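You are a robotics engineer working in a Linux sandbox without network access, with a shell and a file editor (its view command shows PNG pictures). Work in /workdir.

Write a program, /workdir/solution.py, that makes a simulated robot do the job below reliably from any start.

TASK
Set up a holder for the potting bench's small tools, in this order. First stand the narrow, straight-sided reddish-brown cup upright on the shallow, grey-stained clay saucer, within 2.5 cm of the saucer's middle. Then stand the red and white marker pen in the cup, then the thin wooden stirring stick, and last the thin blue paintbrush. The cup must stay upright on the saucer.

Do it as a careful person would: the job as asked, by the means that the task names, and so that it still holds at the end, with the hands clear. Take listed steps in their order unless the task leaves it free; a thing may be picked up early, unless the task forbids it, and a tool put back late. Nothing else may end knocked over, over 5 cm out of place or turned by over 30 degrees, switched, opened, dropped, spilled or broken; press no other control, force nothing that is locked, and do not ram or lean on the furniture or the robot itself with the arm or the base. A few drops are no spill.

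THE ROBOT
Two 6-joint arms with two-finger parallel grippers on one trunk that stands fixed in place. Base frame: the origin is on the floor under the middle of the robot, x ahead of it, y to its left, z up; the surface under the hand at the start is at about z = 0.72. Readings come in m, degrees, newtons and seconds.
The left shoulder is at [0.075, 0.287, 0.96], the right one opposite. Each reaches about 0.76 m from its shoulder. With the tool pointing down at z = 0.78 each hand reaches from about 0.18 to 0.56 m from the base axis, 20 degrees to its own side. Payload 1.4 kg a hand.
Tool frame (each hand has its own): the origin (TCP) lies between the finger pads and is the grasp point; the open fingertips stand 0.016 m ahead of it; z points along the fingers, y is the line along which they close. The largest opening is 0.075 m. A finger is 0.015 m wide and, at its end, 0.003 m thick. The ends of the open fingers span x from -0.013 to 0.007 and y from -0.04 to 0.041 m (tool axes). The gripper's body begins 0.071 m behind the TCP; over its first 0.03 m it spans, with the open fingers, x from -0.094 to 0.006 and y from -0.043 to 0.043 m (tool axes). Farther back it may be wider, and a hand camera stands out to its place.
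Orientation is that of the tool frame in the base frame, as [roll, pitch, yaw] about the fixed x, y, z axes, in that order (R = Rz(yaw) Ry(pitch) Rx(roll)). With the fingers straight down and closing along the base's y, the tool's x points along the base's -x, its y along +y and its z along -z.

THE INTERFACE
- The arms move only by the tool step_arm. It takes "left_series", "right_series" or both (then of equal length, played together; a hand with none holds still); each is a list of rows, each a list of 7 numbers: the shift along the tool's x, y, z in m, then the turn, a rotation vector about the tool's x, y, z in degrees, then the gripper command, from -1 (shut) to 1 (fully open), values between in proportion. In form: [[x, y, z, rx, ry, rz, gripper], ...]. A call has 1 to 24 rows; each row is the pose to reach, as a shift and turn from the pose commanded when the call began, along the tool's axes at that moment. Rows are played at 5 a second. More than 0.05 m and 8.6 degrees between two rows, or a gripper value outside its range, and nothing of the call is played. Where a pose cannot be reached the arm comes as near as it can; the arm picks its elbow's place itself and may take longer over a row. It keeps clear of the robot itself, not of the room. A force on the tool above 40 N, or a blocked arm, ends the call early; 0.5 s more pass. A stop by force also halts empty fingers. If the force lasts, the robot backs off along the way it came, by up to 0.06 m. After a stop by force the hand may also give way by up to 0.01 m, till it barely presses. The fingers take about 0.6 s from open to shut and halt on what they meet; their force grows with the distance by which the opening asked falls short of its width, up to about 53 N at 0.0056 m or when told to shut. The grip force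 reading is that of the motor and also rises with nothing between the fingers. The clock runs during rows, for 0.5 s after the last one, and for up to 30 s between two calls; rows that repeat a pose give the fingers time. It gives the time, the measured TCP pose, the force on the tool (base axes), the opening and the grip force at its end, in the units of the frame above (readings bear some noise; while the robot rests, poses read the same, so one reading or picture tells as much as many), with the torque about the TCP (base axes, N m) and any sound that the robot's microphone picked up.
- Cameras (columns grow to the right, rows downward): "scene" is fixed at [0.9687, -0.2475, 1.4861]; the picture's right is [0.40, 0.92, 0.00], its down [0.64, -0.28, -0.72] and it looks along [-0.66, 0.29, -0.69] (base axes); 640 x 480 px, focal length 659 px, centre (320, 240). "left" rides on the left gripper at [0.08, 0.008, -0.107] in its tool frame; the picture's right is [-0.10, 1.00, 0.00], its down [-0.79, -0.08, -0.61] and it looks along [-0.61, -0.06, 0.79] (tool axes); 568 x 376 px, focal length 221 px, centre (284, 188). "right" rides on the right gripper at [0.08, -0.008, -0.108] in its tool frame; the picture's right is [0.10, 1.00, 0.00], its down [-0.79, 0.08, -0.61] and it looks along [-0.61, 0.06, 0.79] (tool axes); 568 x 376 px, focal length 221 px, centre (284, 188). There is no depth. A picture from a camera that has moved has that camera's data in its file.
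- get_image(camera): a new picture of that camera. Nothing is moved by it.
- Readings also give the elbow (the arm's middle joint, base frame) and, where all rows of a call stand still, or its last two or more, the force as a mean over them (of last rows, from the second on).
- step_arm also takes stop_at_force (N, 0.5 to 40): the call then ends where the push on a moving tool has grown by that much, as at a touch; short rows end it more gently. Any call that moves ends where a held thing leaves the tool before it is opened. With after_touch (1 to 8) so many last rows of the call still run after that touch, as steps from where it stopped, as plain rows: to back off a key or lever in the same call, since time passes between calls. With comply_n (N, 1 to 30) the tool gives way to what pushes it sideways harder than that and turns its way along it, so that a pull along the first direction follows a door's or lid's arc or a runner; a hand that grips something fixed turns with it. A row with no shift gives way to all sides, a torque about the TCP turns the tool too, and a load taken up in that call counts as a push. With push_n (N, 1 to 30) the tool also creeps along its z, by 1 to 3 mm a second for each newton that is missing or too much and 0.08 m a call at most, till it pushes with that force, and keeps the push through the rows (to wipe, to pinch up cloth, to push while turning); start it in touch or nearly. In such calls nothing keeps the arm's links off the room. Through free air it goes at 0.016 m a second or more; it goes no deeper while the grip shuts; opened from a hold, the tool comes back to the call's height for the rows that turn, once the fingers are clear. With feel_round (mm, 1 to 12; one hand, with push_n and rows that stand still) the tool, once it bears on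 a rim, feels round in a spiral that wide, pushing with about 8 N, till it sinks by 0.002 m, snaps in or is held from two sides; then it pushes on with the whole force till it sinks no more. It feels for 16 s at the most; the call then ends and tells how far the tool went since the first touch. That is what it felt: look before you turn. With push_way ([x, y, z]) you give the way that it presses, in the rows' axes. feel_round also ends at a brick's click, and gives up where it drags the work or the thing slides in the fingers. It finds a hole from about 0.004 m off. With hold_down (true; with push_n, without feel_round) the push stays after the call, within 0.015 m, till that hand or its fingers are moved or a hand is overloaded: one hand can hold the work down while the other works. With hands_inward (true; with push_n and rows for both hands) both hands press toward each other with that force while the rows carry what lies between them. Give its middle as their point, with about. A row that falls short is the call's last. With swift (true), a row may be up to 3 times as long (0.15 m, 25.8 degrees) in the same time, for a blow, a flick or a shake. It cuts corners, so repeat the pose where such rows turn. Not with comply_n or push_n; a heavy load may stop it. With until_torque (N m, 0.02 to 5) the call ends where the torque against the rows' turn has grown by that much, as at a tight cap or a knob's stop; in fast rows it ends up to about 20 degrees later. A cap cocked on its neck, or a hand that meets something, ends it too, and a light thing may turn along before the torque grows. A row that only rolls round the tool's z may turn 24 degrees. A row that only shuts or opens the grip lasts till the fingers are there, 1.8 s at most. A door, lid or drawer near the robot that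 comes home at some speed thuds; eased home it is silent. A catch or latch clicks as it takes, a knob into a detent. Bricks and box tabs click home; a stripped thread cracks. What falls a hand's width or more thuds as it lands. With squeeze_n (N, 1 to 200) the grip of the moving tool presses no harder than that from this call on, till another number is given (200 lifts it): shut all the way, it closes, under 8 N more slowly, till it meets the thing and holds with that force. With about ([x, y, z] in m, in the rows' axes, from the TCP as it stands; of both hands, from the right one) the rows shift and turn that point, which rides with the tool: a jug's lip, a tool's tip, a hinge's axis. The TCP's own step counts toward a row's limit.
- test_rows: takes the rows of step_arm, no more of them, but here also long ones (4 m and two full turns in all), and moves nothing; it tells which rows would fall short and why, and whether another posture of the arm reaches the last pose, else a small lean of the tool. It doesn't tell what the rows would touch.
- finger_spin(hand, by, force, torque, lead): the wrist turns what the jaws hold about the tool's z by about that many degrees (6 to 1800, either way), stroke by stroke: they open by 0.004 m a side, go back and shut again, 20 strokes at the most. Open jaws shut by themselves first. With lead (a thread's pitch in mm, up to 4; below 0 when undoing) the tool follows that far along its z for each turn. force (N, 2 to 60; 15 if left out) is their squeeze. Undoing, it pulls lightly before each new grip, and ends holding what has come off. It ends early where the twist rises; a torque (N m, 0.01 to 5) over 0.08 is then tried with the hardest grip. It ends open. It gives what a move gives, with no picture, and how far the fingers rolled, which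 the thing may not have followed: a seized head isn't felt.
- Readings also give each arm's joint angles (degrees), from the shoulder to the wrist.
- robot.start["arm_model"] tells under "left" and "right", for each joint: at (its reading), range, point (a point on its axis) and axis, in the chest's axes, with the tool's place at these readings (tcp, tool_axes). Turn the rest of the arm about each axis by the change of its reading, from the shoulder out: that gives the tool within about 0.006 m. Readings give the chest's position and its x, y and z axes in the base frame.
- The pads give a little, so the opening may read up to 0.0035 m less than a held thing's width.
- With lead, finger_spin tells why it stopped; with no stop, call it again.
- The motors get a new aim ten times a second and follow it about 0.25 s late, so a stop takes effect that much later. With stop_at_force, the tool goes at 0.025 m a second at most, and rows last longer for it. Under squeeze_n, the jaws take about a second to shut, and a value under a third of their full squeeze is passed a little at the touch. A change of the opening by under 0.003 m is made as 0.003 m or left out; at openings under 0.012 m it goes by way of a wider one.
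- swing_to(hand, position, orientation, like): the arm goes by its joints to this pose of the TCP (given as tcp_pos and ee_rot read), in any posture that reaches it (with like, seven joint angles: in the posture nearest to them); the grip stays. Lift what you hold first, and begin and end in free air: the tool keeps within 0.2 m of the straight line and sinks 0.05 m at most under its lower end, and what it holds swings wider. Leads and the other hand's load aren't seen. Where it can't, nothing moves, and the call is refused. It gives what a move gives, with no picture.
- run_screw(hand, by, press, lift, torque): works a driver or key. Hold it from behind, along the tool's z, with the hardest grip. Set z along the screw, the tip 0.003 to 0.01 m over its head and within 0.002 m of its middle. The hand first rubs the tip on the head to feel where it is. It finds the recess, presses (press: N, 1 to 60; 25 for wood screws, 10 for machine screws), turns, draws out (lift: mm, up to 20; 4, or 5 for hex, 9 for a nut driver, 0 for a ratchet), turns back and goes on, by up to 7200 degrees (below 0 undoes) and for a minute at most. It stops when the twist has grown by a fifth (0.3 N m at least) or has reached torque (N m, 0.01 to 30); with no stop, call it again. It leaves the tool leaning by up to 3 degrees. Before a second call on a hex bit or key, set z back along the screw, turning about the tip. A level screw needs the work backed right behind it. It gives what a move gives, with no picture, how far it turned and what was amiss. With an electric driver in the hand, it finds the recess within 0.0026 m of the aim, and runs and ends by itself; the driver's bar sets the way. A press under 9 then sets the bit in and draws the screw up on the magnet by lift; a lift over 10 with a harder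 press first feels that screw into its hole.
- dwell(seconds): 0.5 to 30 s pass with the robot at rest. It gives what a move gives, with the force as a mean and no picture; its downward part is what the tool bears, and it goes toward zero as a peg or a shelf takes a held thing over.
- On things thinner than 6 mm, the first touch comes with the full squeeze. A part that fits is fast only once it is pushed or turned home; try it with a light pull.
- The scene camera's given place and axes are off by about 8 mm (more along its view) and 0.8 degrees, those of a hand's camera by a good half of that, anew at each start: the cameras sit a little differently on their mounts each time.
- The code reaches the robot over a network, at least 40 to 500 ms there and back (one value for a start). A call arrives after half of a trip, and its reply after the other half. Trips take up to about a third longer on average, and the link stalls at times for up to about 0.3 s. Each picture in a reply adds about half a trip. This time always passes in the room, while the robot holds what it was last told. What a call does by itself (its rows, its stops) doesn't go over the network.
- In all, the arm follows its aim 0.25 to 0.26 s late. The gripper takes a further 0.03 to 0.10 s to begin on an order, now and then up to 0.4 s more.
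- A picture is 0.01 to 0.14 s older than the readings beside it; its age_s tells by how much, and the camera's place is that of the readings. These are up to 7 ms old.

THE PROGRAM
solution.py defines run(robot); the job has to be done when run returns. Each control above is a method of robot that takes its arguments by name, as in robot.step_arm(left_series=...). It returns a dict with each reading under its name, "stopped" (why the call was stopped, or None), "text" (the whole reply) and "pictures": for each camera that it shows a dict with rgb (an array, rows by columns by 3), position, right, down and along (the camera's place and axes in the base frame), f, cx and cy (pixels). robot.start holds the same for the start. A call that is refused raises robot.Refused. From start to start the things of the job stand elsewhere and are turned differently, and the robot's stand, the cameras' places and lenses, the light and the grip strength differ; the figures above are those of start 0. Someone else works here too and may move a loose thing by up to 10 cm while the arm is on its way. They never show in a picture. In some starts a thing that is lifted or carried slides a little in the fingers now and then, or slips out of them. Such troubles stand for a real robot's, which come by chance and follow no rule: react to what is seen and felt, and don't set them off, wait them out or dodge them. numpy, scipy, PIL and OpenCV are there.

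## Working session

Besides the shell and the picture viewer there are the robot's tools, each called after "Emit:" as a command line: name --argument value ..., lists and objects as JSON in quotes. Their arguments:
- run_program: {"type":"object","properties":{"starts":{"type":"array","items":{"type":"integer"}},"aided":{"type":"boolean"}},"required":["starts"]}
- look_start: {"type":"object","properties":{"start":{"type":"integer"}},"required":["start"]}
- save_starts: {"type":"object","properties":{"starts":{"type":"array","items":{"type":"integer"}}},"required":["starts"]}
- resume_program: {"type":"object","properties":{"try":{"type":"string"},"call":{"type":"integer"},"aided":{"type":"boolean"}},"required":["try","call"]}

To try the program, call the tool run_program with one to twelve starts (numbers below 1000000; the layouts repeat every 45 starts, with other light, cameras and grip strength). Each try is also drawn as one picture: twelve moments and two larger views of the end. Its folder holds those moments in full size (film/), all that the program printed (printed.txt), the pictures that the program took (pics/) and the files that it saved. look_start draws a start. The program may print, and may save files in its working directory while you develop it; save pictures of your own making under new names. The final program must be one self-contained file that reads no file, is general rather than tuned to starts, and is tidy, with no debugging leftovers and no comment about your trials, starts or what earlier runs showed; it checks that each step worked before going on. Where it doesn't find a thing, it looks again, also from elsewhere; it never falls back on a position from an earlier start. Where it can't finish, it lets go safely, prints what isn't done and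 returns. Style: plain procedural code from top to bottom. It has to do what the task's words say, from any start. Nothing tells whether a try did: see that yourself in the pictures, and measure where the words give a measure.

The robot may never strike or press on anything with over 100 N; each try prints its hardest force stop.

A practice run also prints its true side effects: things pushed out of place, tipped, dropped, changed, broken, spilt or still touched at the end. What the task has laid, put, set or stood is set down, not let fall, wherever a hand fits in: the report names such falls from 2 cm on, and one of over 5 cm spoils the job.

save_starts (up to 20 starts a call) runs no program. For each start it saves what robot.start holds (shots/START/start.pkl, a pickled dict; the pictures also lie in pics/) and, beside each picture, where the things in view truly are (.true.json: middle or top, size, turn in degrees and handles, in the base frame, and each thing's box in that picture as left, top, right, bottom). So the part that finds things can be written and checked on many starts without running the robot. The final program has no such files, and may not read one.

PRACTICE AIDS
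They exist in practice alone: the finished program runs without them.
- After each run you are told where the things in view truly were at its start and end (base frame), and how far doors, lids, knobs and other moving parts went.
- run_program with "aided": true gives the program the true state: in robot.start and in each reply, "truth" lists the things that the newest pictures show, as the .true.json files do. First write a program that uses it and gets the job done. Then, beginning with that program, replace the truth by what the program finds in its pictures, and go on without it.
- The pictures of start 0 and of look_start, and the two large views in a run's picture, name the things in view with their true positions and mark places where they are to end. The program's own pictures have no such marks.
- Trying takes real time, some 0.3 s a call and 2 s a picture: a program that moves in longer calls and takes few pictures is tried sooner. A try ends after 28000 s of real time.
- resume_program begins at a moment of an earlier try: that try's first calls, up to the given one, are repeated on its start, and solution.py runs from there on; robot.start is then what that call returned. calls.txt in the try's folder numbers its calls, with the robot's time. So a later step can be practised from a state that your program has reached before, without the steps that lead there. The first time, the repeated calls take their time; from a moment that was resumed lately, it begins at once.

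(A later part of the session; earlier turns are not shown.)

Emit:
run_program --starts '[1,2,3]' --aided true

```text
start 1: the program ran to its end; ended at 470 s after 180 calls; force stops 0; side effects: none; picture: runs/007_start1/film.png
truly, at the start (base frame, m): stick cup middle [0.599, 0.204, 0.76], turned -147.0 degrees; clay saucer middle [0.418, -0.076, 0.73], turned -48.0 degrees; marker pen middle [0.604, -0.129, 0.729], turned 173.0 degrees; stirring stick middle [0.325, 0.084, 0.724], turned -45.0 degrees; art brush middle [0.552, -0.285, 0.725], turned 111.0 degrees; plant mister trigger middle [0.334, 0.588, 0.9], turned to -0.0 degrees (shut 0.0, open 20.0); plant mister middle [0.361, 0.573, 0.832], turned -30.0 degrees; sown seed pan middle [0.233, 0.488, 0.74], turned -42.0 degrees; bench scale middle [0.403, 0.375, 0.729], turned -45.0 degrees; potted many-leaved echeveria middle [0.139, 0.627, 0.767], turned -46.0 degrees; bench scale tare button middle [0.381, 0.275, 0.739], slid to -0.0 (shut 0.0, open 0.002); plant pot middle [0.318, 0.7, 0.755], turned -47.0 degrees; potted star-shaped haworthia middle [0.063, 0.686, 0.77], turned -47.0 degrees; plant pot middle [0.255, 0.764, 0.753], turned -39.0 degrees; hopper gate handle middle [0.418, 0.842, 0.859], slid to -0.0 (shut 0.0, open 0.04); thermostat dial middle [0.611, 0.459, 0.743], turned to 0.0 degrees (shut 0.0, open 180.0)
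truly, at the end (base frame, m): stick cup middle [0.421, -0.074, 0.765], turned 177.0 degrees; clay saucer middle [0.418, -0.076, 0.73], turned -47.0 degrees; marker pen middle [0.432, -0.081, 0.795], turned -37.0 degrees; stirring stick middle [0.43, -0.096, 0.811], turned -130.0 degrees; art brush middle [0.437, -0.077, 0.839], turned -61.0 degrees; bench scale tare button middle [0.381, 0.275, 0.739], slid to -0.0 (shut 0.0, open 0.002); bench scale middle [0.403, 0.375, 0.729], turned -45.0 degrees; plant mister trigger middle [0.334, 0.588, 0.9], turned to -0.0 degrees (shut 0.0, open 20.0); sown seed pan middle [0.233, 0.488, 0.74], turned -42.0 degrees; plant mister middle [0.361, 0.573, 0.832], turned -30.0 degrees; potted many-leaved echeveria middle [0.139, 0.627, 0.767], turned -46.0 degrees; thermostat dial middle [0.611, 0.459, 0.743], turned to 0.0 degrees (shut 0.0, open 180.0)
truly, parts that move: plant mister trigger turns from 0 (shut) to 20 (open) degrees: -0 at the start, -0 to -0 on the way, -0 at the end; bench scale tare button slides from 0 (shut) to 2 (open) mm: -0 at the start, -0 to -0 on the way, -0 at the end; hopper gate handle slides from 0 (shut) to 40 (open) mm: -0 at the start, -0 to -0 on the way, -0 at the end; thermostat dial turns from 0 (shut) to 180 (open) degrees: 0 at the start, 0 to 0 on the way, 0 at the end; dial turns from 0 (shut) to 355 (open) degrees: 0 at the start, 0 to 0 on the way, 0 at the end; printer print key slides from 0 (shut) to 4 (open) mm: -0 at the start, -0 to -0 on the way, -0 at the end; propagator vent slides from 0 (shut) to 45 (open) mm: 0 at the start, 0 to 0 on the way, 0 at the end; desk fan speed dial turns from 0 (shut) to 120 (open) degrees: 0 at the start, 0 to 0 on the way, 0 at the end
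 0.1]
   [171] view right exact=True n=633 [-0.7 -0.2 -3.1] [ 2.1 -1.9 -0.6] news [ 0.7 -0.5 -0.5]
   [171] fit cup standing q0.47 tot0.95 c[422.6 -70.9 765. ] az0 el90 err[1.6 3.1 0. ] tilt 0/0 0.1s
   [171] fit cup standing q0.47 tot0.95 c[422.6 -70.9 765. ] az0 el90 err[1.6 3.1 0. ] tilt 0/0 0.2s
   [171] fit brush held q0.77 tot1.71 c[435.3 -71.9 892.5] az-70 el85 err[ 1.3  3.1 -5.5] tilt 5/85 0.1s
   load foot[-136.4    2.2   78.6] axis[ 90.1  -1.6 -43.4]
   TRUTH [172] art brush moved 52 to [0.434, -0.07, 0.846] tilt 85
   [172] t=448 at right [425.7 -62.4 887.1] q[ 55  40 101  33 -60 -94] err[ 0.1 -2.3 -1.7] 0.1deg F[-0.4 -1.2  1.7] w7.3 6.8s
   [173] grip right 28 -> 28.4 0.0N
   [174] t=453 at right [373.5 -31.2 937.7] q[ 64  38  91  61 -60 -77] err[ 1.3 -1.5  1.2] 0.2deg F[ 0.5 -0.6 -1.2] w28.4 4.9s
   [176] view left exact=True n=39 [ 2.7  7.  -0.5] [0.5 2.3 1.8] news [0.1 0.1 0.1]
   [176] fit cup standing q0.47 tot0.94 c[422.5 -71.1 765. ] az0 el90 err[1.5 2.9 0. ] tilt 0/0 0.1s
   [176] fit cup standing q0.48 tot0.94 c[422.5 -71.2 765. ] az0 el90 err[1.5 2.8 0. ] tilt 0/0 0.2s
   [176] fit marker in cup q0.88 tot1.43 c[434.1 -77.4 796.5] az142 el-69 err[2.1 3.6 1.5] tilt 21/74 0.1s
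   [176] fit stick in cup q0.52 tot0.80 c[430.4 -92.1 810.3] az137 el-62 err[ 0.4  3.9 -0.7] tilt 28/154 0.1s
   [176] fit brush in cup q0.88 tot1.38 c[438.2 -73.8 838.9] az-65 el75 err[ 1.2  3.2 -0.1] tilt 15/79 0.1s
   [177] t=460 at left [ 290.  300. 1000.] q[ 0  0 99 80  0  2] err[-2.4  1.   0.6] 0.3deg F[ 2.  -0.9  1.4] w27.9 6.0s
   [179] t=470 at right [ 290. -300. 1000.] q[ 0  0 99 82  1 -3] err[ 0.5 -0.2  1.7] 0.4deg F[3.  1.1 1.6] w28.4 10.2s
   [180] fit saucer standing q0.65 tot0.65 c[420.4 -73.1 730. ] az0 el90 err[2.4 2.9 0. ] tilt 0/0 0.0s
   [180] fit saucer standing q0.65 tot0.65 c[420.4 -73.2 730. ] az0 el90 err[2.4 2.8 0. ] tilt 0/0 0.1s
   [180] fit cup standing q0.50 tot0.50 c[422.5 -72.  765. ] az0 el90 err[1.5 2.  0. ] tilt 0/0 0.0s
   [180] fit cup standing q0.50 tot0.50 c[422.6 -72.  765. ] az0 el90 err[1.6 2.  0. ] tilt 0/0 0.1s
   [180] fit marker in cup q0.91 tot0.91 c[429.8 -74.1 792.6] az138 el-68 err[-2.2  6.9 -2.4] tilt 22/74 0.1s
   [180] fit stick in cup q0.57 tot0.57 c[430.7 -93.2 810.7] az140 el-63 err[ 0.7  2.8 -0.3] tilt 27/154 0.0s
   [180] fit brush in cup q0.68 tot0.68 c[440.6 -74.1 838.3] az-56 el74 err[ 3.6  2.9 -0.7] tilt 16/79 0.0s
The cup stands on the saucer with the three tools in it.
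END calls 180 sim 470s real 793s

start 2: the program ran to its end; ended at 497 s after 207 calls; force stops 0; side effects: none; picture: runs/007_start2/film.png
truly, at the start (base frame, m): stick cup middle [0.537, -0.17, 0.76], turned -27.0 degrees; clay saucer middle [0.601, -0.013, 0.73], turned -74.0 degrees; marker pen middle [0.375, -0.19, 0.729], turned 134.0 degrees; stirring stick middle [0.615, 0.135, 0.724], turned -135.0 degrees; art brush middle [0.336, 0.019, 0.725], turned -112.0 degrees; index card middle [0.269, -0.474, 0.721], turned -128.0 degrees; sponge middle [0.156, -0.58, 0.736]; mixing beaker middle [0.354, -0.636, 0.775], turned -135.0 degrees; ink pad middle [0.403, -0.389, 0.728], turned -135.0 degrees; rubber stamp middle [0.456, -0.265, 0.759], turned -144.0 degrees; dial middle [0.548, -0.357, 0.768], turned to 0.0 degrees (shut 0.0, open 355.0); kitchen timer middle [0.548, -0.357, 0.737], turned -135.0 degrees; desk fan vanes middle [0.669, -0.562, 0.985], turned to 0.0 degrees (shut 0.0, open 180.0)
truly, at the end (base frame, m): stick cup middle [0.599, -0.014, 0.765], turned 4.0 degrees; clay saucer middle [0.601, -0.013, 0.73], turned -73.0 degrees; marker pen middle [0.613, -0.02, 0.796], turned -34.0 degrees; stirring stick middle [0.598, 0.009, 0.81], turned 141.0 degrees; art brush middle [0.616, -0.013, 0.839], turned -53.0 degrees; ink pad middle [0.403, -0.389, 0.728], turned -135.0 degrees; rubber stamp middle [0.456, -0.265, 0.759], turned -144.0 degrees; index card middle [0.269, -0.474, 0.721], turned -128.0 degrees; dial middle [0.548, -0.357, 0.768], turned to 0.0 degrees (shut 0.0, open 355.0); kitchen timer middle [0.548, -0.357, 0.737], turned -135.0 degrees; mixing beaker middle [0.354, -0.636,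 0.775], turned -135.0 degrees
truly, parts that move: dial turns from 0 (shut) to 355 (open) degrees: 0 at the start, 0 to 0 on the way, 0 at the end; desk fan vanes turns from 0 (shut) to 180 (open) degrees: 0 at the start, 0 to 0 on the way, 0 at the end; bench scale tare button slides from 0 (shut) to 2 (open) mm: -0 at the start, -0 to -0 on the way, -0 at the end; desk fan speed dial turns from 0 (shut) to 120 (open) degrees: 0 at the start, 0 to 0 on the way, 0 at the end; thermostat dial turns from 0 (shut) to 180 (open) degrees: 0 at the start, 0 to 0 on the way, 0 at the end
0.5 -1.3 -1.1] 0.3deg F[ 0.2 -0.5  2.5] w6.1 4.7s
   [196] view right exact=False n=22
   [197] view left exact=False n=0
   [197] fit cup standing q0.40 tot0.64 c[597.   -8.1 765. ] az0 el90 err[-2.   5.9  0. ] tilt 0/0 0.1s
   [197] fit cup standing q0.40 tot0.63 c[597.   -8.1 765. ] az0 el90 err[-2.   5.9  0. ] tilt 0/0 0.2s
   [197] fit brush held q0.75 tot1.38 c[611.6  -8.3 901. ] az-66 el84 err[-1.4  6.7  2. ] tilt 6/84 0.1s
   load foot[177.2   0.6  25.6] axis[-99.6  -1.2  -8.8]
   TRUTH [198] art brush moved 59 to [0.612, -0.007, 0.841] tilt 84
   [198] t=477 at left [602.8  -2.1 908.7] q[-32  42 101 -46   9  -1] err[1.1 0.4 0.7] 0.4deg F[-1.7  0.   3.5] w6.1 8.8s
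   [199] grip left 28 -> 28.2 0.1N
   [200] t=482 at left [539.2  24.7 936. ] q[-34  27 120 -50  10  -1] err[ 1.5  0.6 -1.7] 0.7deg F[ 4.5 -2.6 -1.7] w28.2 4.2s
   [202] view right exact=False n=23
   [202] fit cup standing q0.40 tot0.63 c[597.3  -8.  765. ] az0 el90 err[-1.7  6.   0. ] tilt 0/0 0.1s
   [202] fit cup standing q0.40 tot0.63 c[597.3  -8.1 765. ] az0 el90 err[-1.7  5.9  0. ] tilt 0/0 0.2s
   [202] fit marker in cup q0.78 tot1.42 c[605.9 -13.8 794. ] az153 el-71 err[-7.1  6.2 -2. ] tilt 19/76 0.1s
   [202] fit stick in cup q0.75 tot1.33 c[595.   15.3 809.4] az77 el61 err[-3.   6.3 -0.6] tilt 29/28 0.1s
   [202] fit brush in cup q0.85 tot1.01 c[610.9  -8.  839.8] az-47 el76 err[-5.1  5.   0.8] tilt 14/77 0.1s
   [204] t=490 at right [ 290. -300. 1000.] q[ -2   0 100  81   3  -1] err[-3.4 -1.3 -0.9] 0.4deg F[-0.3  1.8 -2.3] w39.4 9.5s
   [206] t=497 at left [ 290.  300. 1000.] q[ 0  0 99 79  0 -2] err[-0.1  0.9  0.8] 0.3deg F[-1.1  0.1 -2.1] w28.2 7.2s
   [207] fit saucer standing q0.79 tot0.79 c[598.   -8.7 730. ] az0 el90 err[-3.   4.3  0. ] tilt 0/0 0.0s
   [207] fit saucer standing q0.79 tot0.79 c[598.   -8.7 730. ] az0 el90 err[-3.   4.3  0. ] tilt 0/0 0.1s
   [207] fit cup standing q0.41 tot0.41 c[597.1  -8.4 765. ] az0 el90 err[-1.9  5.6  0. ] tilt 0/0 0.0s
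   [207] fit cup standing q0.41 tot0.41 c[597.1  -8.4 765. ] az0 el90 err[-1.9  5.6  0. ] tilt 0/0 0.1s
   [207] fit marker in cup q0.76 tot0.76 c[604.6 -19.  794.1] az176 el-72 err[-8.4  1.  -1.9] tilt 18/76 0.1s
   [207] fit stick in cup q0.89 tot0.89 c[595.5  10.5 813.9] az-107 el-68 err[-2.5  1.5  3.9] tilt 22/28 0.0s
   [207] fit brush in cup q0.25 tot0.25 c[609.9 -26.5 840.6] az2 el79 err[ -6.1 -13.5   1.6] tilt 11/77 0.0s
The cup stands on the saucer with the three tools in it.
END calls 207 sim 497s real 840s

start 3: the program ran to its end; ended at 474 s after 186 calls; force stops 0; side effects: none; picture: runs/007_start3/film.png
truly, at the start (base frame, m): stick cup middle [0.622, 0.003, 0.76], turned -8.0 degrees; clay saucer middle [0.535, 0.178, 0.73], turned -44.0 degrees; marker pen middle [0.426, -0.056, 0.729], turned -15.0 degrees; stirring stick middle [0.615, 0.206, 0.724], turned -135.0 degrees; art brush middle [0.367, 0.186, 0.725], turned 55.0 degrees; rubber stamp middle [0.456, -0.194, 0.759], turned -144.0 degrees; ink pad middle [0.403, -0.318, 0.728], turned -135.0 degrees; dial middle [0.548, -0.286, 0.768], turned to 0.0 degrees (shut 0.0, open 355.0); index card middle [0.269, -0.403, 0.721], turned -128.0 degrees; kitchen timer middle [0.548, -0.286, 0.737], turned -135.0 degrees
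truly, at the end (base frame, m): stick cup middle [0.535, 0.178, 0.765], turned 29.0 degrees; clay saucer middle [0.535, 0.178, 0.73], turned -44.0 degrees; marker pen middle [0.548, 0.177, 0.795], turned 9.0 degrees; stirring stick middle [0.555, 0.165, 0.813], turned 136.0 degrees; art brush middle [0.502, 0.168, 0.828], turned -149.0 degrees; ink pad middle [0.403, -0.318, 0.728], turned -135.0 degrees; index card middle [0.269, -0.403, 0.721], turned -128.0 degrees; rubber stamp middle [0.456, -0.194, 0.759], turned -144.0 degrees; dial middle [0.548, -0.286, 0.768], turned to 0.0 degrees (shut 0.0, open 355.0); mixing beaker middle [0.354, -0.566, 0.775], turned -135.0 degrees; kitchen timer middle [0.548, -0.286, 0.737], turned -135.0 degrees
truly, parts that move: dial turns from 0 (shut) to 355 (open) degrees: 0 at the start, 0 to 0 on the way, 0 at the end; desk fan vanes turns from 0 (shut) to 180 (open) degrees: 0 at the start, 0 to 0 on the way, 0 at the end; desk fan speed dial turns from 0 (shut) to 120 (open) degrees: 0 at the start, 0 to 0 on the way, 0 at the end; bench scale tare button slides from 0 (shut) to 2 (open) mm: -0 at the start, -0 to -0 on the way, -0 at the end; thermostat dial turns from 0 (shut) to 180 (open) degrees: 0 at the start, 0 to 0 on the way, 0 at the end; plant mister trigger turns from 0 (shut) to 20 (open) degrees: -0 at the start, -0 to -0 on the way, -0 at the end
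up standing q0.36 tot0.49 c[528.1 183.5 765. ] az0 el90 err[-6.9  5.5  0. ] tilt 0/0 0.1s
   [177] fit cup standing q0.36 tot0.49 c[528.1 183.5 765. ] az0 el90 err[-6.9  5.5  0. ] tilt 0/0 0.3s
   [177] fit brush held q0.77 tot1.60 c[526.6 193.6 899.8] az-64 el87 err[-7.4  5.6  0.8] tilt 3/88 0.2s
   load foot[164.8   0.5  70. ] axis[-94.5  -0.9 -32.8]
   TRUTH [178] art brush moved 57 to [0.533, 0.189, 0.842] tilt 88
   [178] t=455 at left [513.9 190.8 908.5] q[-25  15 132 -37  35 -15] err[-0.3 -0.6  0.1] 0.2deg F[-0.4  0.1  2.6] w6.2 6.5s
   [179] grip left 28 -> 28.3 0.0N
   TRUTH [180] art brush moved 39 to [0.502, 0.168, 0.828] tilt 115
   [180] t=460 at left [449.9 174.9 948.2] q[-33  -1 138 -25  41 -20] err[ 2.2 -0.3  2.7] 0.7deg F[ 3.7 -0.5 -1.9] w28.3 4.5s
   [182] view right exact=True n=57 [-7.3  3.7  3.1] [ 0.4 -0.8 -0.6] news [ 0. -0. -0.]
   [182] fit cup standing q0.32 tot0.47 c[528.3 183.7 765. ] az0 el90 err[-6.7  5.7  0. ] tilt 0/0 0.1s
   [182] fit cup standing q0.32 tot0.47 c[528.3 183.6 765. ] az0 el90 err[-6.7  5.6  0. ] tilt 0/0 0.2s
   [182] fit marker in cup q0.55 tot1.04 c[537.4 185.7 795.3] az-174 el-69 err[-10.6   8.7   0.3] tilt 21/72 0.1s
   [182] fit stick in cup q0.57 tot1.11 c[546.5 170.2 813.6] az-175 el-67 err[-8.5  5.2  0.6] tilt 23/22 0.1s
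   [182] fit brush in cup q0.80 tot1.47 c[495.1 174.1 828.2] az-149 el61 err[-6.9  6.1  0.2] tilt 29/115 0.1s
   [184] t=469 at right [ 290. -300. 1000.] q[-1  2 99 82  1 -1] err[-2.6  1.1 -2. ] 0.3deg F[ 0.1  0.8 -0.6] w40.6 7.4s
   [185] t=474 at left [ 290.  300. 1000.] q[  0  -1 100  76  -2  -2] err[ 1.2  0.2 -2.5] 0.5deg F[-2.3 -1.2 -1.5] w28.3 4.3s
   [186] fit saucer standing q0.73 tot0.73 c[527.9 182.1 730. ] az0 el90 err[-7.1  4.1  0. ] tilt 0/0 0.0s
   [186] fit saucer standing q0.73 tot0.73 c[527.9 182.1 730. ] az0 el90 err[-7.1  4.1  0. ] tilt 0/0 0.1s
   [186] fit cup standing q0.36 tot0.35 c[527.  183.3 765. ] az0 el90 err[-8.   5.3  0. ] tilt 0/0 0.0s
   [186] fit cup standing q0.36 tot0.36 c[527.  183.3 765. ] az0 el90 err[-8.   5.3  0. ] tilt 0/0 0.1s
   [186] fit marker in cup q0.41 tot0.41 c[529.9 179.  793.9] az147 el-70 err[-18.1   2.   -1.1] tilt 20/72 0.0s
   [186] fit stick in cup q0.69 tot0.69 c[543.3 183.4 812.2] az-19 el65 err[-11.7  18.4  -0.8] tilt 25/22 0.0s
   [186] fit brush in cup q0.73 tot0.73 c[495.2 172.5 831.1] az-143 el64 err[-6.8  4.5  3.1] tilt 26/115 0.0s
The cup stands on the saucer with the three tools in it.
END calls 186 sim 474s real 803s
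```

```bash
cd /workdir; ls runs; wc -l src/*.py dev/*.py; for s in 1 2 3; do echo == $s; grep -nE "Interrupted|PLAN|TRUTH|STOPPED|Trouble|Not done|done" runs/007_start$s/printed.txt | head -40; done
```

```text
004_start0
005_start0
006_start0
007_start1
007_start2
007_start3
   135 src/00_head.py
    86 src/10_pics.py
   157 src/20_bench.py
   229 src/30_things.py
    97 src/40_room.py
   108 src/50_motion.py
   225 src/60_plan.py
   278 src/70_job.py
    43 dev/ba.py
    15 dev/beam.py
    10 dev/beam2.py
    30 dev/col1.py
     3 dev/core.py
     4 dev/ed.py
    16 dev/exp1.py
    66 dev/fing.py
    12 dev/geom.py
   102 dev/hook.py
    51 dev/kin.py
    41 dev/lg.py
    29 dev/look1.py
    17 dev/look2.py
    34 dev/mot.py
    13 dev/reach1.py
    92 dev/reg.py
    13 dev/t_bare.py
    18 dev/t_cup.py
    20 dev/t_fail.py
    13 dev/t_find.py
    15 dev/t_kin.py
    15 dev/t_lens.py
    50 dev/t_plan.py
    34 dev/t_reg.py
     9 dev/truth.py
  2080 total
== 1
1:   TRUTH [0] plant pot moved 90 to [0.255, 0.764, 0.753] tilt 0
2:   TRUTH [1] plant pot moved 90 to [0.318, 0.7, 0.755] tilt 0
3:   TRUTH [1] plant pot moved 90 to [0.255, 0.764, 0.753] tilt 0
4:   TRUTH [2] plant pot moved 90 to [0.318, 0.7, 0.755] tilt 0
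5:   TRUTH [2] plant pot moved 90 to [0.255, 0.764, 0.753] tilt 0
50:PLAN cup to saucer left side1 flipFalse v-0.00 s60 tilt53 spin-10 goal44[] 2.4s
58:   TRUTH [31] stick cup moved 41 to [0.591, 0.206, 0.8] tilt 2
61:   TRUTH [32] stick cup moved 167 to [0.523, 0.054, 0.798] tilt 2
62:   TRUTH [33] stick cup moved 161 to [0.419, -0.069, 0.803] tilt 1
73:   TRUTH [39] stick cup moved 43 to [0.42, -0.074, 0.767] tilt 2
92:PLAN marker to cup none
93:PLAN marker to bench right side1 flipTrue v-0.40 s86 tilt-30 spin2 goal-37[ 421.3 -246.6] 4.9s
101:   TRUTH [56] marker pen moved 45 to [0.597, -0.129, 0.773] tilt 2
104:   TRUTH [57] marker pen moved 213 to [0.42, -0.247, 0.771] tilt 2
106:   TRUTH [58] marker pen moved 30 to [0.419, -0.247, 0.741] tilt 2
108:   TRUTH [59] marker pen moved 12 to [0.419, -0.247, 0.729] tilt 2
125:PLAN marker to cup right side1 flipTrue v0.04 s29 tilt-29 spin-0 goal-127[-6.5  3.4  3.1 -1.3] 4.4s
133:   TRUTH [72] marker pen moved 50 to [0.418, -0.246, 0.778] tilt 37
136:   TRUTH [73] marker pen moved 62 to [0.44, -0.21, 0.823] tilt 69
137:   TRUTH [74] marker pen moved 69 to [0.451, -0.161, 0.87] tilt 89
138:   TRUTH [75] marker pen moved 41 to [0.446, -0.124, 0.887] tilt 90
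139:   TRUTH [76] marker pen moved 46 to [0.437, -0.083, 0.906] tilt 82
150:   TRUTH [82] marker pen moved 24 to [0.435, -0.082, 0.886] tilt 83
165:   TRUTH [91] marker pen moved 36 to [0.426, -0.078, 0.85] tilt 83
173:   TRUTH [95] marker pen moved 53 to [0.424, -0.075, 0.797] tilt 83
191:PLAN stick to cup left side1 flipFalse v-0.31 s162 tilt14 spin-0 goal39[-14.6  -6.8  -4.8 -11.1] 4.6s
203:   TRUTH [114] stirring stick moved 49 to [0.323, 0.084, 0.773] tilt 90
206:   TRUTH [115] stirring stick moved 76 to [0.381, 0.044, 0.801] tilt 114
207:   TRUTH [116] stirring stick moved 126 to [0.381, -0.046, 0.889] tilt 143
208:   TRUTH [117] stirring stick moved 78 to [0.432, -0.092, 0.927] tilt 171
220:   TRUTH [123] stirring stick moved 23 to [0.431, -0.093, 0.908] tilt 171
228:   TRUTH [127] stirring stick moved 26 to [0.432, -0.095, 0.934] tilt 171
236:   TRUTH [131] stirring stick moved 60 to [0.427, -0.09, 0.874] tilt 172
244:   TRUTH [135] stirring stick moved 34 to [0.422, -0.087, 0.841] tilt 172
246:   TRUTH [136] stirring stick moved 33 to [0.431, -0.096, 0.811] tilt 154
263:PLAN brush to cup right side-1 flipFalse v-1.20 s148 tilt26 spin5 goal-126[-17.4  -4.1  -8.7 -10.7] 1.8s
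270:   TRUTH [151] art brush moved 44 to [0.553, -0.284, 0.769] tilt 17
273:   TRUTH [152] art brush moved 189 to [0.608, -0.387, 0.917] tilt 46
274:   TRUTH [153] art brush moved 270 to [0.578, -0.169, 1.073] tilt 58
275:   TRUTH [154] art brush moved 255 to [0.435, -0.021, 1.224] tilt 78
== 2
45:PLAN cup to saucer right side1 flipFalse v-0.01 s60 tilt46 spin-8 goal118[] 2.8s
50:   TRUTH [28] stick cup moved 87 to [0.465, -0.122, 0.76] tilt 0
54:Interrupted: the fingers missed the cup.
89:PLAN cup to saucer right side1 flipFalse v-0.01 s60 tilt46 spin-8 goal119[] 1.9s
97:   TRUTH [66] stick cup moved 45 to [0.457, -0.125, 0.804] tilt 2
100:   TRUTH [67] stick cup moved 174 to [0.592, -0.015, 0.806] tilt 1
111:   TRUTH [74] stick cup moved 42 to [0.6, -0.014, 0.767] tilt 5
131:PLAN marker to cup right side-1 flipTrue v0.06 s16 tilt-18 spin0 goal99[-5.9  3.9  1.8 -2.6] 4.3s
139:   TRUTH [91] marker pen moved 50 to [0.376, -0.186, 0.779] tilt 1
142:   TRUTH [92] marker pen moved 90 to [0.444, -0.133, 0.804] tilt 35
143:   TRUTH [93] marker pen moved 129 to [0.535, -0.076, 0.875] tilt 68
144:   TRUTH [94] marker pen moved 98 to [0.61, -0.023, 0.908] tilt 84
155:   TRUTH [100] marker pen moved 23 to [0.612, -0.025, 0.885] tilt 83
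163:   TRUTH [104] marker pen moved 38 to [0.609, -0.022, 0.847] tilt 84
171:   TRUTH [108] marker pen moved 49 to [0.604, -0.017, 0.797] tilt 84
190:PLAN stick to cup left side-1 flipFalse v-1.16 s151 tilt18 spin1 goal-53[-11.5 -14.8  -9.    9.2] 2.7s
198:   TRUTH [122] stirring stick moved 43 to [0.611, 0.138, 0.766] tilt 89
201:   TRUTH [123] stirring stick moved 95 to [0.638, 0.085, 0.84] tilt 77
202:   TRUTH [124] stirring stick moved 57 to [0.641, 0.1, 0.895] tilt 45
203:   TRUTH [125] stirring stick moved 109 to [0.577, 0.014, 0.917] tilt 11
216:   TRUTH [131] stirring stick moved 31 to [0.594, 0.03, 0.937] tilt 15
229:   TRUTH [137] stirring stick moved 37 to [0.591, 0.037, 0.973] tilt 15
241:   TRUTH [145] stirring stick moved 22 to [0.593, 0.035, 0.945] tilt 15
256:   TRUTH [153] stirring stick moved 41 to [0.591, 0.023, 0.904] tilt 16
264:   TRUTH [157] stirring stick moved 46 to [0.591, 0.008, 0.861] tilt 16
266:   TRUTH [158] stirring stick moved 51 to [0.598, 0.009, 0.81] tilt 28
284:PLAN brush to cup left side1 flipFalse v-1.01 s176 tilt4 spin-2 goal67[ 5.  17.5 10.  10.2] 2.4s
296:   TRUTH [178] art brush moved 46 to [0.337, 0.02, 0.771] tilt 1
299:   TRUTH [179] art brush moved 115 to [0.425, -0.034, 0.822] tilt 32
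300:   TRUTH [180] art brush moved 151 to [0.53, -0.06, 0.927] tilt 67
301:   TRUTH [181] art brush moved 95 to [0.613, -0.022, 0.953] tilt 86
314:   TRUTH [188] art brush moved 19 to [0.616, -0.018, 0.939] tilt 85
322:   TRUTH [194] art brush moved 36 to [0.613, -0.015, 0.899] tilt 84
330:   TRUTH [198] art brush moved 59 to [0.612, -0.007, 0.841] tilt 84
== 3
45:PLAN cup to saucer left side1 flipFalse v-0.02 s60 tilt44 spin-27 goal100[] 1.8s
53:   TRUTH [31] stick cup moved 35 to [0.614, 0.007, 0.793] tilt 3
56:   TRUTH [32] stick cup moved 184 to [0.533, 0.172, 0.807] tilt 0
67:   TRUTH [40] stick cup moved 40 to [0.534, 0.178, 0.765] tilt 1
87:PLAN marker to cup right side-1 flipTrue v-0.03 s18 tilt-2 spin-2 goal117[-7.9 -0.8  3.8  1. ] 4.3s
95:   TRUTH [56] marker pen moved 44 to [0.425, -0.057, 0.773] tilt 0
98:   TRUTH [57] marker pen moved 95 to [0.486, 0.015, 0.787] tilt 28
99:   TRUTH [58] marker pen moved 136 to [0.556, 0.091, 0.876] tilt 59
100:   TRUTH [59] marker pen moved 94 to [0.553, 0.18, 0.906] tilt 81
111:   TRUTH [66] marker pen moved 12 to [0.552, 0.178, 0.892] tilt 82
119:   TRUTH [73] marker pen moved 35 to [0.548, 0.175, 0.853] tilt 81
127:   TRUTH [77] marker pen moved 56 to [0.539, 0.174, 0.798] tilt 81
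146:PLAN stick to cup none
147:PLAN stick to bench left side1 flipFalse v-0.55 s163 tilt-38 spin-3 goal1[356.7   0.6] 5.1s
159:   TRUTH [101] stirring stick moved 46 to [0.612, 0.207, 0.77] tilt 89
162:   TRUTH [102] stirring stick moved 176 to [0.638, 0.131, 0.927] tilt 105
163:   TRUTH [103] stirring stick moved 164 to [0.561, 0.03, 0.824] tilt 93
164:   TRUTH [104] stirring stick moved 106 to [0.495, -0.028, 0.765] tilt 90
166:   TRUTH [105] stirring stick moved 23 to [0.497, -0.028, 0.742] tilt 91
184:PLAN stick to cup left side1 flipTrue v-0.77 s31 tilt-30 spin-3 goal-39[ -5.1 -18.   -0.3 -14.4] 3.5s
192:   TRUTH [121] stirring stick moved 45 to [0.493, -0.026, 0.769] tilt 90
195:   TRUTH [122] stirring stick moved 85 to [0.524, 0.037, 0.817] tilt 78
196:   TRUTH [123] stirring stick moved 83 to [0.539, 0.1, 0.869] tilt 43
197:   TRUTH [124] stirring stick moved 92 to [0.547, 0.161, 0.938] tilt 5
209:   TRUTH [132] stirring stick moved 27 to [0.544, 0.168, 0.907] tilt 6
217:   TRUTH [136] stirring stick moved 35 to [0.541, 0.167, 0.872] tilt 6
226:   TRUTH [141] stirring stick moved 57 to [0.555, 0.165, 0.813] tilt 22
244:PLAN brush to cup left side1 flipFalse v-1.26 s174 tilt18 spin-1 goal102[-19.1  -0.4 -14.9  -2. ] 2.9s
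252:   TRUTH [157] art brush moved 50 to [0.368, 0.185, 0.775] tilt 1
255:   TRUTH [158] art brush moved 63 to [0.42, 0.162, 0.801] tilt 29
256:   TRUTH [159] art brush moved 183 to [0.539, 0.188, 0.937] tilt 71
257:   TRUTH [160] art brush moved 17 to [0.534, 0.177, 0.949] tilt 86
269:   TRUTH [166] art brush moved 30 to [0.521, 0.182, 0.976] tilt 88
270:   TRUTH [167] art brush moved 13 to [0.527, 0.182, 0.965] tilt 89
271:   TRUTH [168] art brush moved 15 to [0.532, 0.184, 0.951] tilt 88
273:   TRUTH [169] art brush moved 18 to [0.535, 0.184, 0.933] tilt 88
281:   TRUTH [174] art brush moved 31 to [0.534, 0.188, 0.899] tilt 88
289:   TRUTH [178] art brush moved 57 to [0.533, 0.189, 0.842] tilt 88
292:   TRUTH [180] art brush moved 39 to [0.502, 0.168, 0.828] tilt 115
```

```bash
cd /workdir; cat src/00_head.py src/10_pics.py src/20_bench.py
```

```text
"""Stand the cup on the saucer, then the marker, the stick and the brush in the cup.

The bench's texture serves as a map: every hand picture is matched to it, which gives the
true pose of that hand whatever its motors read. Things are found by fitting their outlines
to the pictures, and every grasp and path is chosen among sampled ones for reach and room.
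A thing's pose is its foot (the middle of one end) and its axis. Units are m and rad.
"""
from itertools import product
from types import SimpleNamespace as Record

import cv2
import numpy as np
from scipy import ndimage
from scipy.linalg import block_diag
from scipy.optimize import least_squares
from scipy.spatial import ConvexHull
from scipy.spatial.distance import cdist
from scipy.spatial.transform import Rotation

BENCH = 0.72
UP = np.array([0.0, 0.0, 1.0])
HANDS = ("left", "right")
OTHER = {"left": "right", "right": "left"}
DEG = np.pi / 180
RNG = np.random.default_rng(0)


# ---------------------------------------------------------------- geometry and kinematics

ARM_BASE = {"left": np.array([0.06, 0.3, 0.96]), "right": np.array([0.06, -0.3, 0.96])}
SHOULDER, UPPER_ARM, FOREARM, FOREARM_KINK, WRIST_LINK = 0.02, 0.264, 0.2522, 13.76 * DEG, 0.074
WRIST_TO_TCP = np.array([0.044, 0.0, 0.1663])
JOINT_LOW = np.array([-148, -88, 26, -88, -82, -118]) * DEG
JOINT_HIGH = np.array([148, 118, 175, 88, 82, 118]) * DEG
FULL_OPENING = 0.075


def dot(a, b):
    return np.einsum("...i,...i->...", a, b)


def norm(v):
    return np.sqrt(dot(v, v))


def unit(v):
    return v / np.maximum(norm(v), 1e-9)[..., None]


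def turn(rotvec):
    return Rotation.from_rotvec(rotvec).as_matrix()


def rotvec(R):
    return Rotation.from_matrix(R).as_rotvec()


def apply(R, v):
    return np.einsum("...ij,...j->...i", R, v)


def heading(angle):
    """The level unit vector at that azimuth."""
    return np.stack([np.cos(angle), np.sin(angle), np.zeros_like(angle)], -1)


def azimuth(v):
    return np.arctan2(v[..., 1], v[..., 0])


def triad(first, second):
    """Axes, as columns: along the first direction, toward the second one, and across both."""
    third = unit(np.cross(first, second))
    return np.stack(np.broadcast_arrays(first, np.cross(third, first), third), -1)


def forward(hand, q):
    """TCP position, tool axes, and the shoulder, elbow, fourth joint, wrist and fifth axis."""
    q1, q2, q3, q4, q5, q6 = (q[..., i, None] for i in range(6))
    out, side = heading(q1[..., 0]), heading(q1[..., 0] + np.pi / 2)

    def link(angle):
        return np.sin(angle) * out + np.cos(angle) * UP

    pitch = q2 + q3 + q4
    shoulder = ARM_BASE[hand] + SHOULDER * out
    elbow = shoulder + UPPER_ARM * link(q2)
    fourth = elbow + FOREARM * link(q2 + q3 - FOREARM_KINK)
    wrist = fourth + WRIST_LINK * link(pitch)
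    z = np.cos(q5) * link(pitch) + np.sin(q5) * side
    fifth_axis = link(pitch + np.pi / 2)
    x = np.cos(q6) * fifth_axis + np.sin(q6) * np.cross(z, fifth_axis)
    R = np.stack([x, np.cross(z, x), z], -1)
    return wrist + R @ WRIST_TO_TCP, R, (shoulder, elbow, fourth, wrist, fifth_axis)


def inverse(hand, p, R):
    """Elbow-up joint angles. Out of reach, the third one falls below its range."""
    wrist = p - R @ WRIST_TO_TCP - ARM_BASE[hand]
    q1 = azimuth(wrist)
    out, side = heading(q1), heading(q1 + np.pi / 2)
    x, z = R[..., 0], R[..., 2]
    q5 = np.arcsin(np.clip(dot(z, side), -1, 1))
    pitch = np.arctan2(dot(z, out), z[..., 2]) % (2 * np.pi)
    fifth_axis = np.cos(pitch)[..., None] * out - np.sin(pitch)[..., None] * UP
    q6 = np.arctan2(dot(x, np.cross(z, fifth_axis)), dot(x, fifth_axis))
    far = dot(wrist, out) - SHOULDER - WRIST_LINK * np.sin(pitch)
    high = wrist[..., 2] - WRIST_LINK * np.cos(pitch)
    cosine = (far**2 + high**2 - UPPER_ARM**2 - FOREARM**2) / (2 * UPPER_ARM * FOREARM)
    bend = np.arccos(np.clip(cosine, -1, 1))
    q2 = np.arctan2(far, high) - np.arctan2(FOREARM * np.sin(bend), UPPER_ARM + FOREARM * np.cos(bend))
    q3 = bend + FOREARM_KINK
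    return np.stack([q1, q2, q3, pitch - q2 - q3, q5, q6], -1)


def joint_room(q):
    return np.minimum(q - JOINT_LOW, JOINT_HIGH - q).min(-1)


def pose_gap(pose, start):
    """Shift and rotation vector, in base axes, from one pose to another."""
    return np.concatenate([pose[0] - start[0], rotvec(pose[1] @ np.swapaxes(start[1], -1, -2))], -1)


def displaced(pose, gap):
    return pose[0] + gap[..., :3], turn(gap[..., 3:]) @ pose[1]


def raised(pose, height):
    return pose[0] + height * UP, pose[1]


def jacobian(hand, q):
    pose = forward(hand, q)
    return np.stack([pose_gap(forward(hand, q + step), pose) for step in 1e-5 * np.eye(6)], -1) / 1e-5
# ---------------------------------------------------------------- pictures

RED, CLAY, WOOD, BLUE, WHITE, LIGHT = range(6)
HUES = ((0, 16, 0.45), (-32, 24, 0.25), (-81, 43, 0.18), (120, 35, 0.25))  # hue, half width, full chroma
GUTTER = 3
GRIPPER_IN_PICTURE = np.array([[205, 130], [365, 130], [510, 255], [460, 376], [110, 376], [60, 255]])


def project(camera, points):
    seen = (points - camera.t) @ camera.R
    return camera.centre + camera.f * seen[..., :2] / np.maximum(seen[..., 2:], 1e-4)


def back_project(camera, pixels, height=BENCH):
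    """Where the pixels' rays meet a level plane; rays that miss it end far away."""
    flat = (pixels - camera.centre) / camera.f
    rays = np.concatenate([flat, np.ones_like(flat[..., :1])], -1) @ camera.R.T
    return camera.t + rays * (height - camera.t[2]) / np.minimum(rays[..., 2:], -1e-3)


def shifted(camera, change):
    """The camera moved by a shift and a rotation vector."""
    return Record(t=camera.t + change[:3], R=turn(change[3:6]) @ camera.R, f=camera.f, centre=camera.centre)


def in_work_area(points):
    return (points[..., 0] > 0.1) & (points[..., 0] < 0.9) & (np.abs(points[..., 1]) < 0.7)


def make_view(name, picture):
    """A picture as colour maps, white-balanced on the bench, with the pose of its camera."""
    axes = np.stack([picture["right"], picture["down"], picture["along"]], 1)
    view = Record(name=name, t=np.array(picture["position"], float), R=Rotation.from_matrix(axes).as_matrix(),
                  f=picture["f"], centre=np.array([picture["cx"], picture["cy"]]) - 0.5)
    rgb = cv2.GaussianBlur(picture["rgb"].astype(np.float32), (0, 0), 0.5) + 8
    rows, columns = view.shape = rgb.shape[:2]
    view.open = np.ones(view.shape, np.uint8)
    if name in HANDS:
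        cv2.fillPoly(view.open, [GRIPPER_IN_PICTURE], 0)
    grey = rgb.mean(2)
    colour = np.log(np.dstack([rgb[..., 0] / rgb[..., 1], rgb[..., 2] / rgb[..., 1], grey]))
    middling = (grey > 100) & (grey < 215)
    pixels = np.dstack(np.meshgrid(np.arange(columns), np.arange(rows)))
    bench = middling & (view.open > 0) & in_work_area(back_project(view, pixels))
    sample = colour[bench if bench.sum() > 2000 else grey >= np.median(grey)][::7]
    white = np.median(sample, 0)
    off_white = norm(sample[:, :2] - white[:2])
    white = np.median(sample[off_white <= np.median(off_white)], 0)
    a, b, light = np.moveaxis(colour - white, -1, 0)
    hue, chroma = np.degrees(np.arctan2(b, a)), np.hypot(a, b)
    maps = [np.clip(2 - 2 * np.abs(hue - middle) / half, 0, 1) * np.clip((chroma - 0.04) / full, 0, 1)
            for middle, half, full in HUES]
    maps[WOOD] *= np.clip(3 + 4 * light, 0, 1)
    maps.append(np.clip(light / 0.35, 0, 1) * np.clip(2 - chroma / 0.17, 0, 1))
    maps.append(light)
    view.maps = np.stack(maps).astype(np.float32)
    view.softened = {}
    blurred = cv2.GaussianBlur(colour - white, (0, 0), 0.9)
    bare = (norm(blurred[..., :2]) < 0.11) & (blurred[..., 2] > -0.65) & (grey < 240) & (view.open > 0)
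    view.bare = cv2.morphologyEx(bare.astype(np.uint8), cv2.MORPH_CLOSE, np.ones((3, 3), np.uint8))
    return view


def read_maps(view, pixels, channel, blur):
    """The colour maps at those pixels, one channel for each column; NaN outside the picture."""
    if blur not in view.softened:
        maps = [cv2.GaussianBlur(m, (0, 0), blur) if blur else m for m in view.maps]
        view.softened[blur] = np.vstack([np.pad(m, GUTTER, constant_values=np.nan) for m in maps])
    rows, columns = view.shape
    u = np.clip(pixels[..., 0], -2, columns + 1) + GUTTER
    v = np.clip(pixels[..., 1], -2, rows + 1) + GUTTER + channel * (rows + 2 * GUTTER)
    return cv2.remap(view.softened[blur], u.astype(np.float32), v.astype(np.float32), cv2.INTER_LINEAR)


def climb(score, x, spread, blurs, tries=200):
    """Maximise score(candidates, blur) by sampling ever closer round the best ones."""
    spread = np.diag(np.square(spread))
    for blur in blurs:
        candidates = RNG.multivariate_normal(x, spread, tries, method="cholesky")
        candidates[0] = x
        best = candidates[np.argsort(-score(candidates, blur))[:max(10, tries // 40)]]
        x = np.average(best, 0, 0.75 ** np.arange(len(best)))
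        spread = 0.2 * spread + 0.7 * np.cov(best.T)
    return x, score(x[None], 0)[0]




# ---------------------------------------------------------------- where the hands truly are

MAP_STEP = 0.0015
MAP = np.stack(np.meshgrid(np.arange(0.03, 0.95, MAP_STEP), np.arange(-0.7, 0.7, MAP_STEP), BENCH, indexing="ij"), -1)[:, :, 0]
MATCH_ERROR = 0.0006
JOINT_OFFSET = np.array([1, 1, 1, 3, 3, 3]) * DEG
JOINT_PLAY = np.array([0.2, 0.3, 0.3, 0.5, 0.5, 0.5]) * DEG
POSE_PLAY = np.repeat([0.002, 0.3 * DEG], 3)
FINGER_BACK = np.array([(12, 2.3), (7, 3.2), (0, 4.5), (-11, 6.4), (-20, 9.6), (-32, 14.5), (-44, 19.5)]) / 1000  # z, thickness
FINGER_SLOPE = np.array([(-8, 12.6), (-12, 8.2), (-16, 3.7), (-20, -1.5), (-27, -12.4), (-34, -23)]) / 1000  # x, z


def flatten(view):
    """The bench's fine texture as seen from straight above, and where the view shows it."""
    sight = MAP - view.t
    depth = sight @ view.R[:, 2]
    pixels = project(view, MAP).astype(np.float32)
    seen = cv2.remap(cv2.erode(view.bare, np.ones((5, 5), np.uint8)), pixels, None, cv2.INTER_NEAREST) > 0
    seen &= (depth > 0.02) & (-sight[..., 2] > 0.3 * norm(sight))
    sharp, soft = (cv2.remap(m, pixels, None, cv2.INTER_LINEAR)
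                   for m in (view.maps[LIGHT], cv2.GaussianBlur(view.maps[LIGHT], (0, 0), 1.1)))
    softness = np.clip((MAP_STEP * view.f / np.maximum(depth, 0.02) - 1) / 1.5, 0, 1).astype(np.float32)
    weight = seen.astype(np.float32)
    light = (sharp + softness * (soft - sharp)) * weight
    fine, coarse = (cv2.GaussianBlur(light, (0, 0), s) / np.maximum(cv2.GaussianBlur(weight, (0, 0), s), 1e-3) for s in (1, 7))
    return Record(texture=(fine - coarse) * weight, seen=seen)


def extend_map(w, view):
    part = flatten(view)
    new = part.seen & ~w.map.seen
    w.map.texture[new], w.map.seen[new] = part.texture[new], True


def match_patches(w, view, half, reach, stride):
    """Where patches of the view seem to lie on the bench, and where the map has them."""
    part = flatten(view)
    filled, mapped = (cv2.blur(m.seen.astype(np.float32), (2 * half + 1,) * 2) for m in (part, w.map))
    edge = half + reach
    pairs = []
    for i, j in np.argwhere(((filled > 0.85) & (mapped > 0.6))[edge:-edge:stride, edge:-edge:stride]) * stride + edge:
        likeness = cv2.matchTemplate(w.map.texture[i - edge:i + edge + 1, j - edge:j + edge + 1],
                                     part.texture[i - half:i + half + 1, j - half:j + half + 1], cv2.TM_CCOEFF_NORMED)
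        _, peak, _, (b, a) = cv2.minMaxLoc(likeness)
        if peak > 0.45 and 0 < min(a, b) and max(a, b) < 2 * reach:
            before, after = likeness[[a - 1, a], [b, b - 1]], likeness[[a + 1, a], [b, b + 1]]
            shift = np.array([a, b]) - reach + (before - after) / (2 * (before + after) - 4 * peak - 1e-9)
            pairs.append([MAP[i, j], MAP[i, j] + np.r_[shift * MAP_STEP, 0]])
    return np.reshape(pairs, (-1, 2, 3)).swapaxes(0, 1)


def gap_covariance(hand, first, second):
    """How the gaps between read and true pose go together; each row is a posture and its age."""
    near = np.exp(-norm(first[:, None] - second[None]) / 1.5)
    joints = JOINT_OFFSET**2 + near[..., None] * JOINT_PLAY**2
    blocks = np.einsum("aik,abk,bjk->aibj", jacobian(hand, first[:, :6]), joints, jacobian(hand, second[:, :6]))
    return blocks.reshape(6 * len(first), -1) + np.kron(near, np.diag(POSE_PLAY**2))


def sighted_postures(arm):
    return np.array([np.r_[view.q, 0.03 * age] for age, view in enumerate(reversed(arm.sights))])[::-1]


def expected_gap(arm, q):
    """The gap from read to true pose at those motor angles, as the matched pictures imply."""
    if not arm.sights:
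        return np.zeros_like(q)
    known = sighted_postures(arm)
    doubt = gap_covariance(arm.hand, known, known) + block_diag(*(view.doubt for view in arm.sights))
    weights = np.linalg.solve(doubt, np.concatenate([view.gap for view in arm.sights]))
    asked = np.pad(q.reshape(-1, 6), ((0, 0), (0, 1)))
    return (gap_covariance(arm.hand, asked, known) @ weights).reshape(q.shape)


def true_pose(arm):
    return displaced(forward(arm.hand, arm.q), expected_gap(arm, arm.q))


def motor_angles(arm, pose):
    q = inverse(arm.hand, *pose)
    for _ in range(3):
        q = inverse(arm.hand, *displaced(pose, -expected_gap(arm, q)))
    return q


def place_camera(arm, view, gap):
    p, R = displaced(forward(arm.hand, view.q), gap)
    view.t, view.R = p + R @ arm.lens, R @ arm.mount[1]


def match_errors(arm, view, gap, points):
    place_camera(arm, view, gap)
    return (back_project(view, view.matched) - points)[:, :2].ravel() / MATCH_ERROR


def register(w, arm, view):
    """Place a hand's picture on the map. If it shows enough of the bench, it counts as a sight of the hand."""
    gap = guess = expected_gap(arm, view.q)
    for half, reach, stride in ((18, 36, 16), (14, 10, 12), (12, 4, 10))[len(arm.sights) > 2:]:
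        place_camera(arm, view, gap)
        seeming, points = match_patches(w, view, half, reach, stride)
        agree = np.zeros(len(points), bool)
        if len(points) >= 10:
            agree = cv2.findHomography(seeming[:, :2], points[:, :2], cv2.RANSAC, reach * 0.0001 + 0.0012)[1][:, 0] > 0
        if agree.sum() < 10:
            break
        view.matched, view.points = project(view, seeming[agree]), points[agree]
        solved = least_squares(lambda x: np.r_[match_errors(arm, view, x, view.points), (x - guess) / (10 * POSE_PLAY)],
                               gap, loss="soft_l1", x_scale=POSE_PLAY)
        gap = solved.x
    view.exact = agree.sum() >= max(30, len(agree) / 2)
    if view.exact:
        view.gap, view.doubt = gap, 6 * np.linalg.inv(solved.jac.T @ solved.jac) + np.diag((0.15 * POSE_PLAY) ** 2)
        arm.sights.append(view)
    place_camera(arm, view, expected_gap(arm, view.q))


def find_lens(arm, views):
    """The camera's true place in the tool frame, from the outline of the open fingers."""
    probes = []
    for side in (1, -1):
        face = side * FULL_OPENING / 2
        probes += [[(0.007, face + side * thickness, z), (0, side, 0.3)] for z, thickness in FINGER_BACK]
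        probes += [[(x, face + side * 0.0005, z), (0, -side, 0)] for x, z in FINGER_SLOPE]
        probes += [[(0.007, face + side * 0.0015, 0.015), (0.6, 0, 0.8)]]
    points, outward = np.swapaxes(probes, 0, 1)
    camera = Record(t=np.zeros(3), R=arm.mount[1], f=views[0].f, centre=views[0].centre)
    outward = unit(project(camera, points - arm.lens + 1e-4 * outward) - project(camera, points - arm.lens))

    def score(lens, blur):
        pixels, step = project(camera, points - lens[:, None]), (1.2 + blur) * outward
        contrast = [read_maps(view, pixels + step, LIGHT, blur) - read_maps(view, pixels - step, LIGHT, blur) for view in views]
        return np.clip(contrast, -0.2, 0.7).mean((0, 2)) - 0.002 * norm((lens - arm.mount[0]) / 0.005) ** 2

    return climb(score, arm.mount[0], [0.006] * 3, (2, 2, 1, 1, 0, 0, 0), 1000)[0]


def true_up_scene_camera(w, scene):
    """The scene camera's pose at which the hands' pictures agree with a flat bench and with the arms."""
    arms = [arm for arm in w.arms.values() if arm.sights]
    sights = [(arm, view, project(scene, view.points)) for arm in arms for view in arm.sights]
    doubt = block_diag(*(gap_covariance(arm.hand, sighted_postures(arm), sighted_postures(arm)) for arm in arms))
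    whiten = np.linalg.inv(np.linalg.cholesky(block_diag(np.diag(np.repeat([0.01, 0.8 * DEG], 3) ** 2), doubt)))

    def errors(x):
        camera = shifted(scene, x[:6])
        matches = [match_errors(arm, view, gap, back_project(camera, pixels)) / 2
                   for (arm, view, pixels), gap in zip(sights, x[6:].reshape(-1, 6))]
        return np.concatenate([whiten @ x] + matches)

    x = least_squares(errors, np.concatenate([np.zeros(6)] + [view.gap for _, view, _ in sights]), x_scale=0.003).x
    for (arm, view, _), gap in zip(sights, x[6:].reshape(-1, 6)):
        view.gap = gap
        place_camera(arm, view, gap)
    return shifted(scene, x[:6])
```

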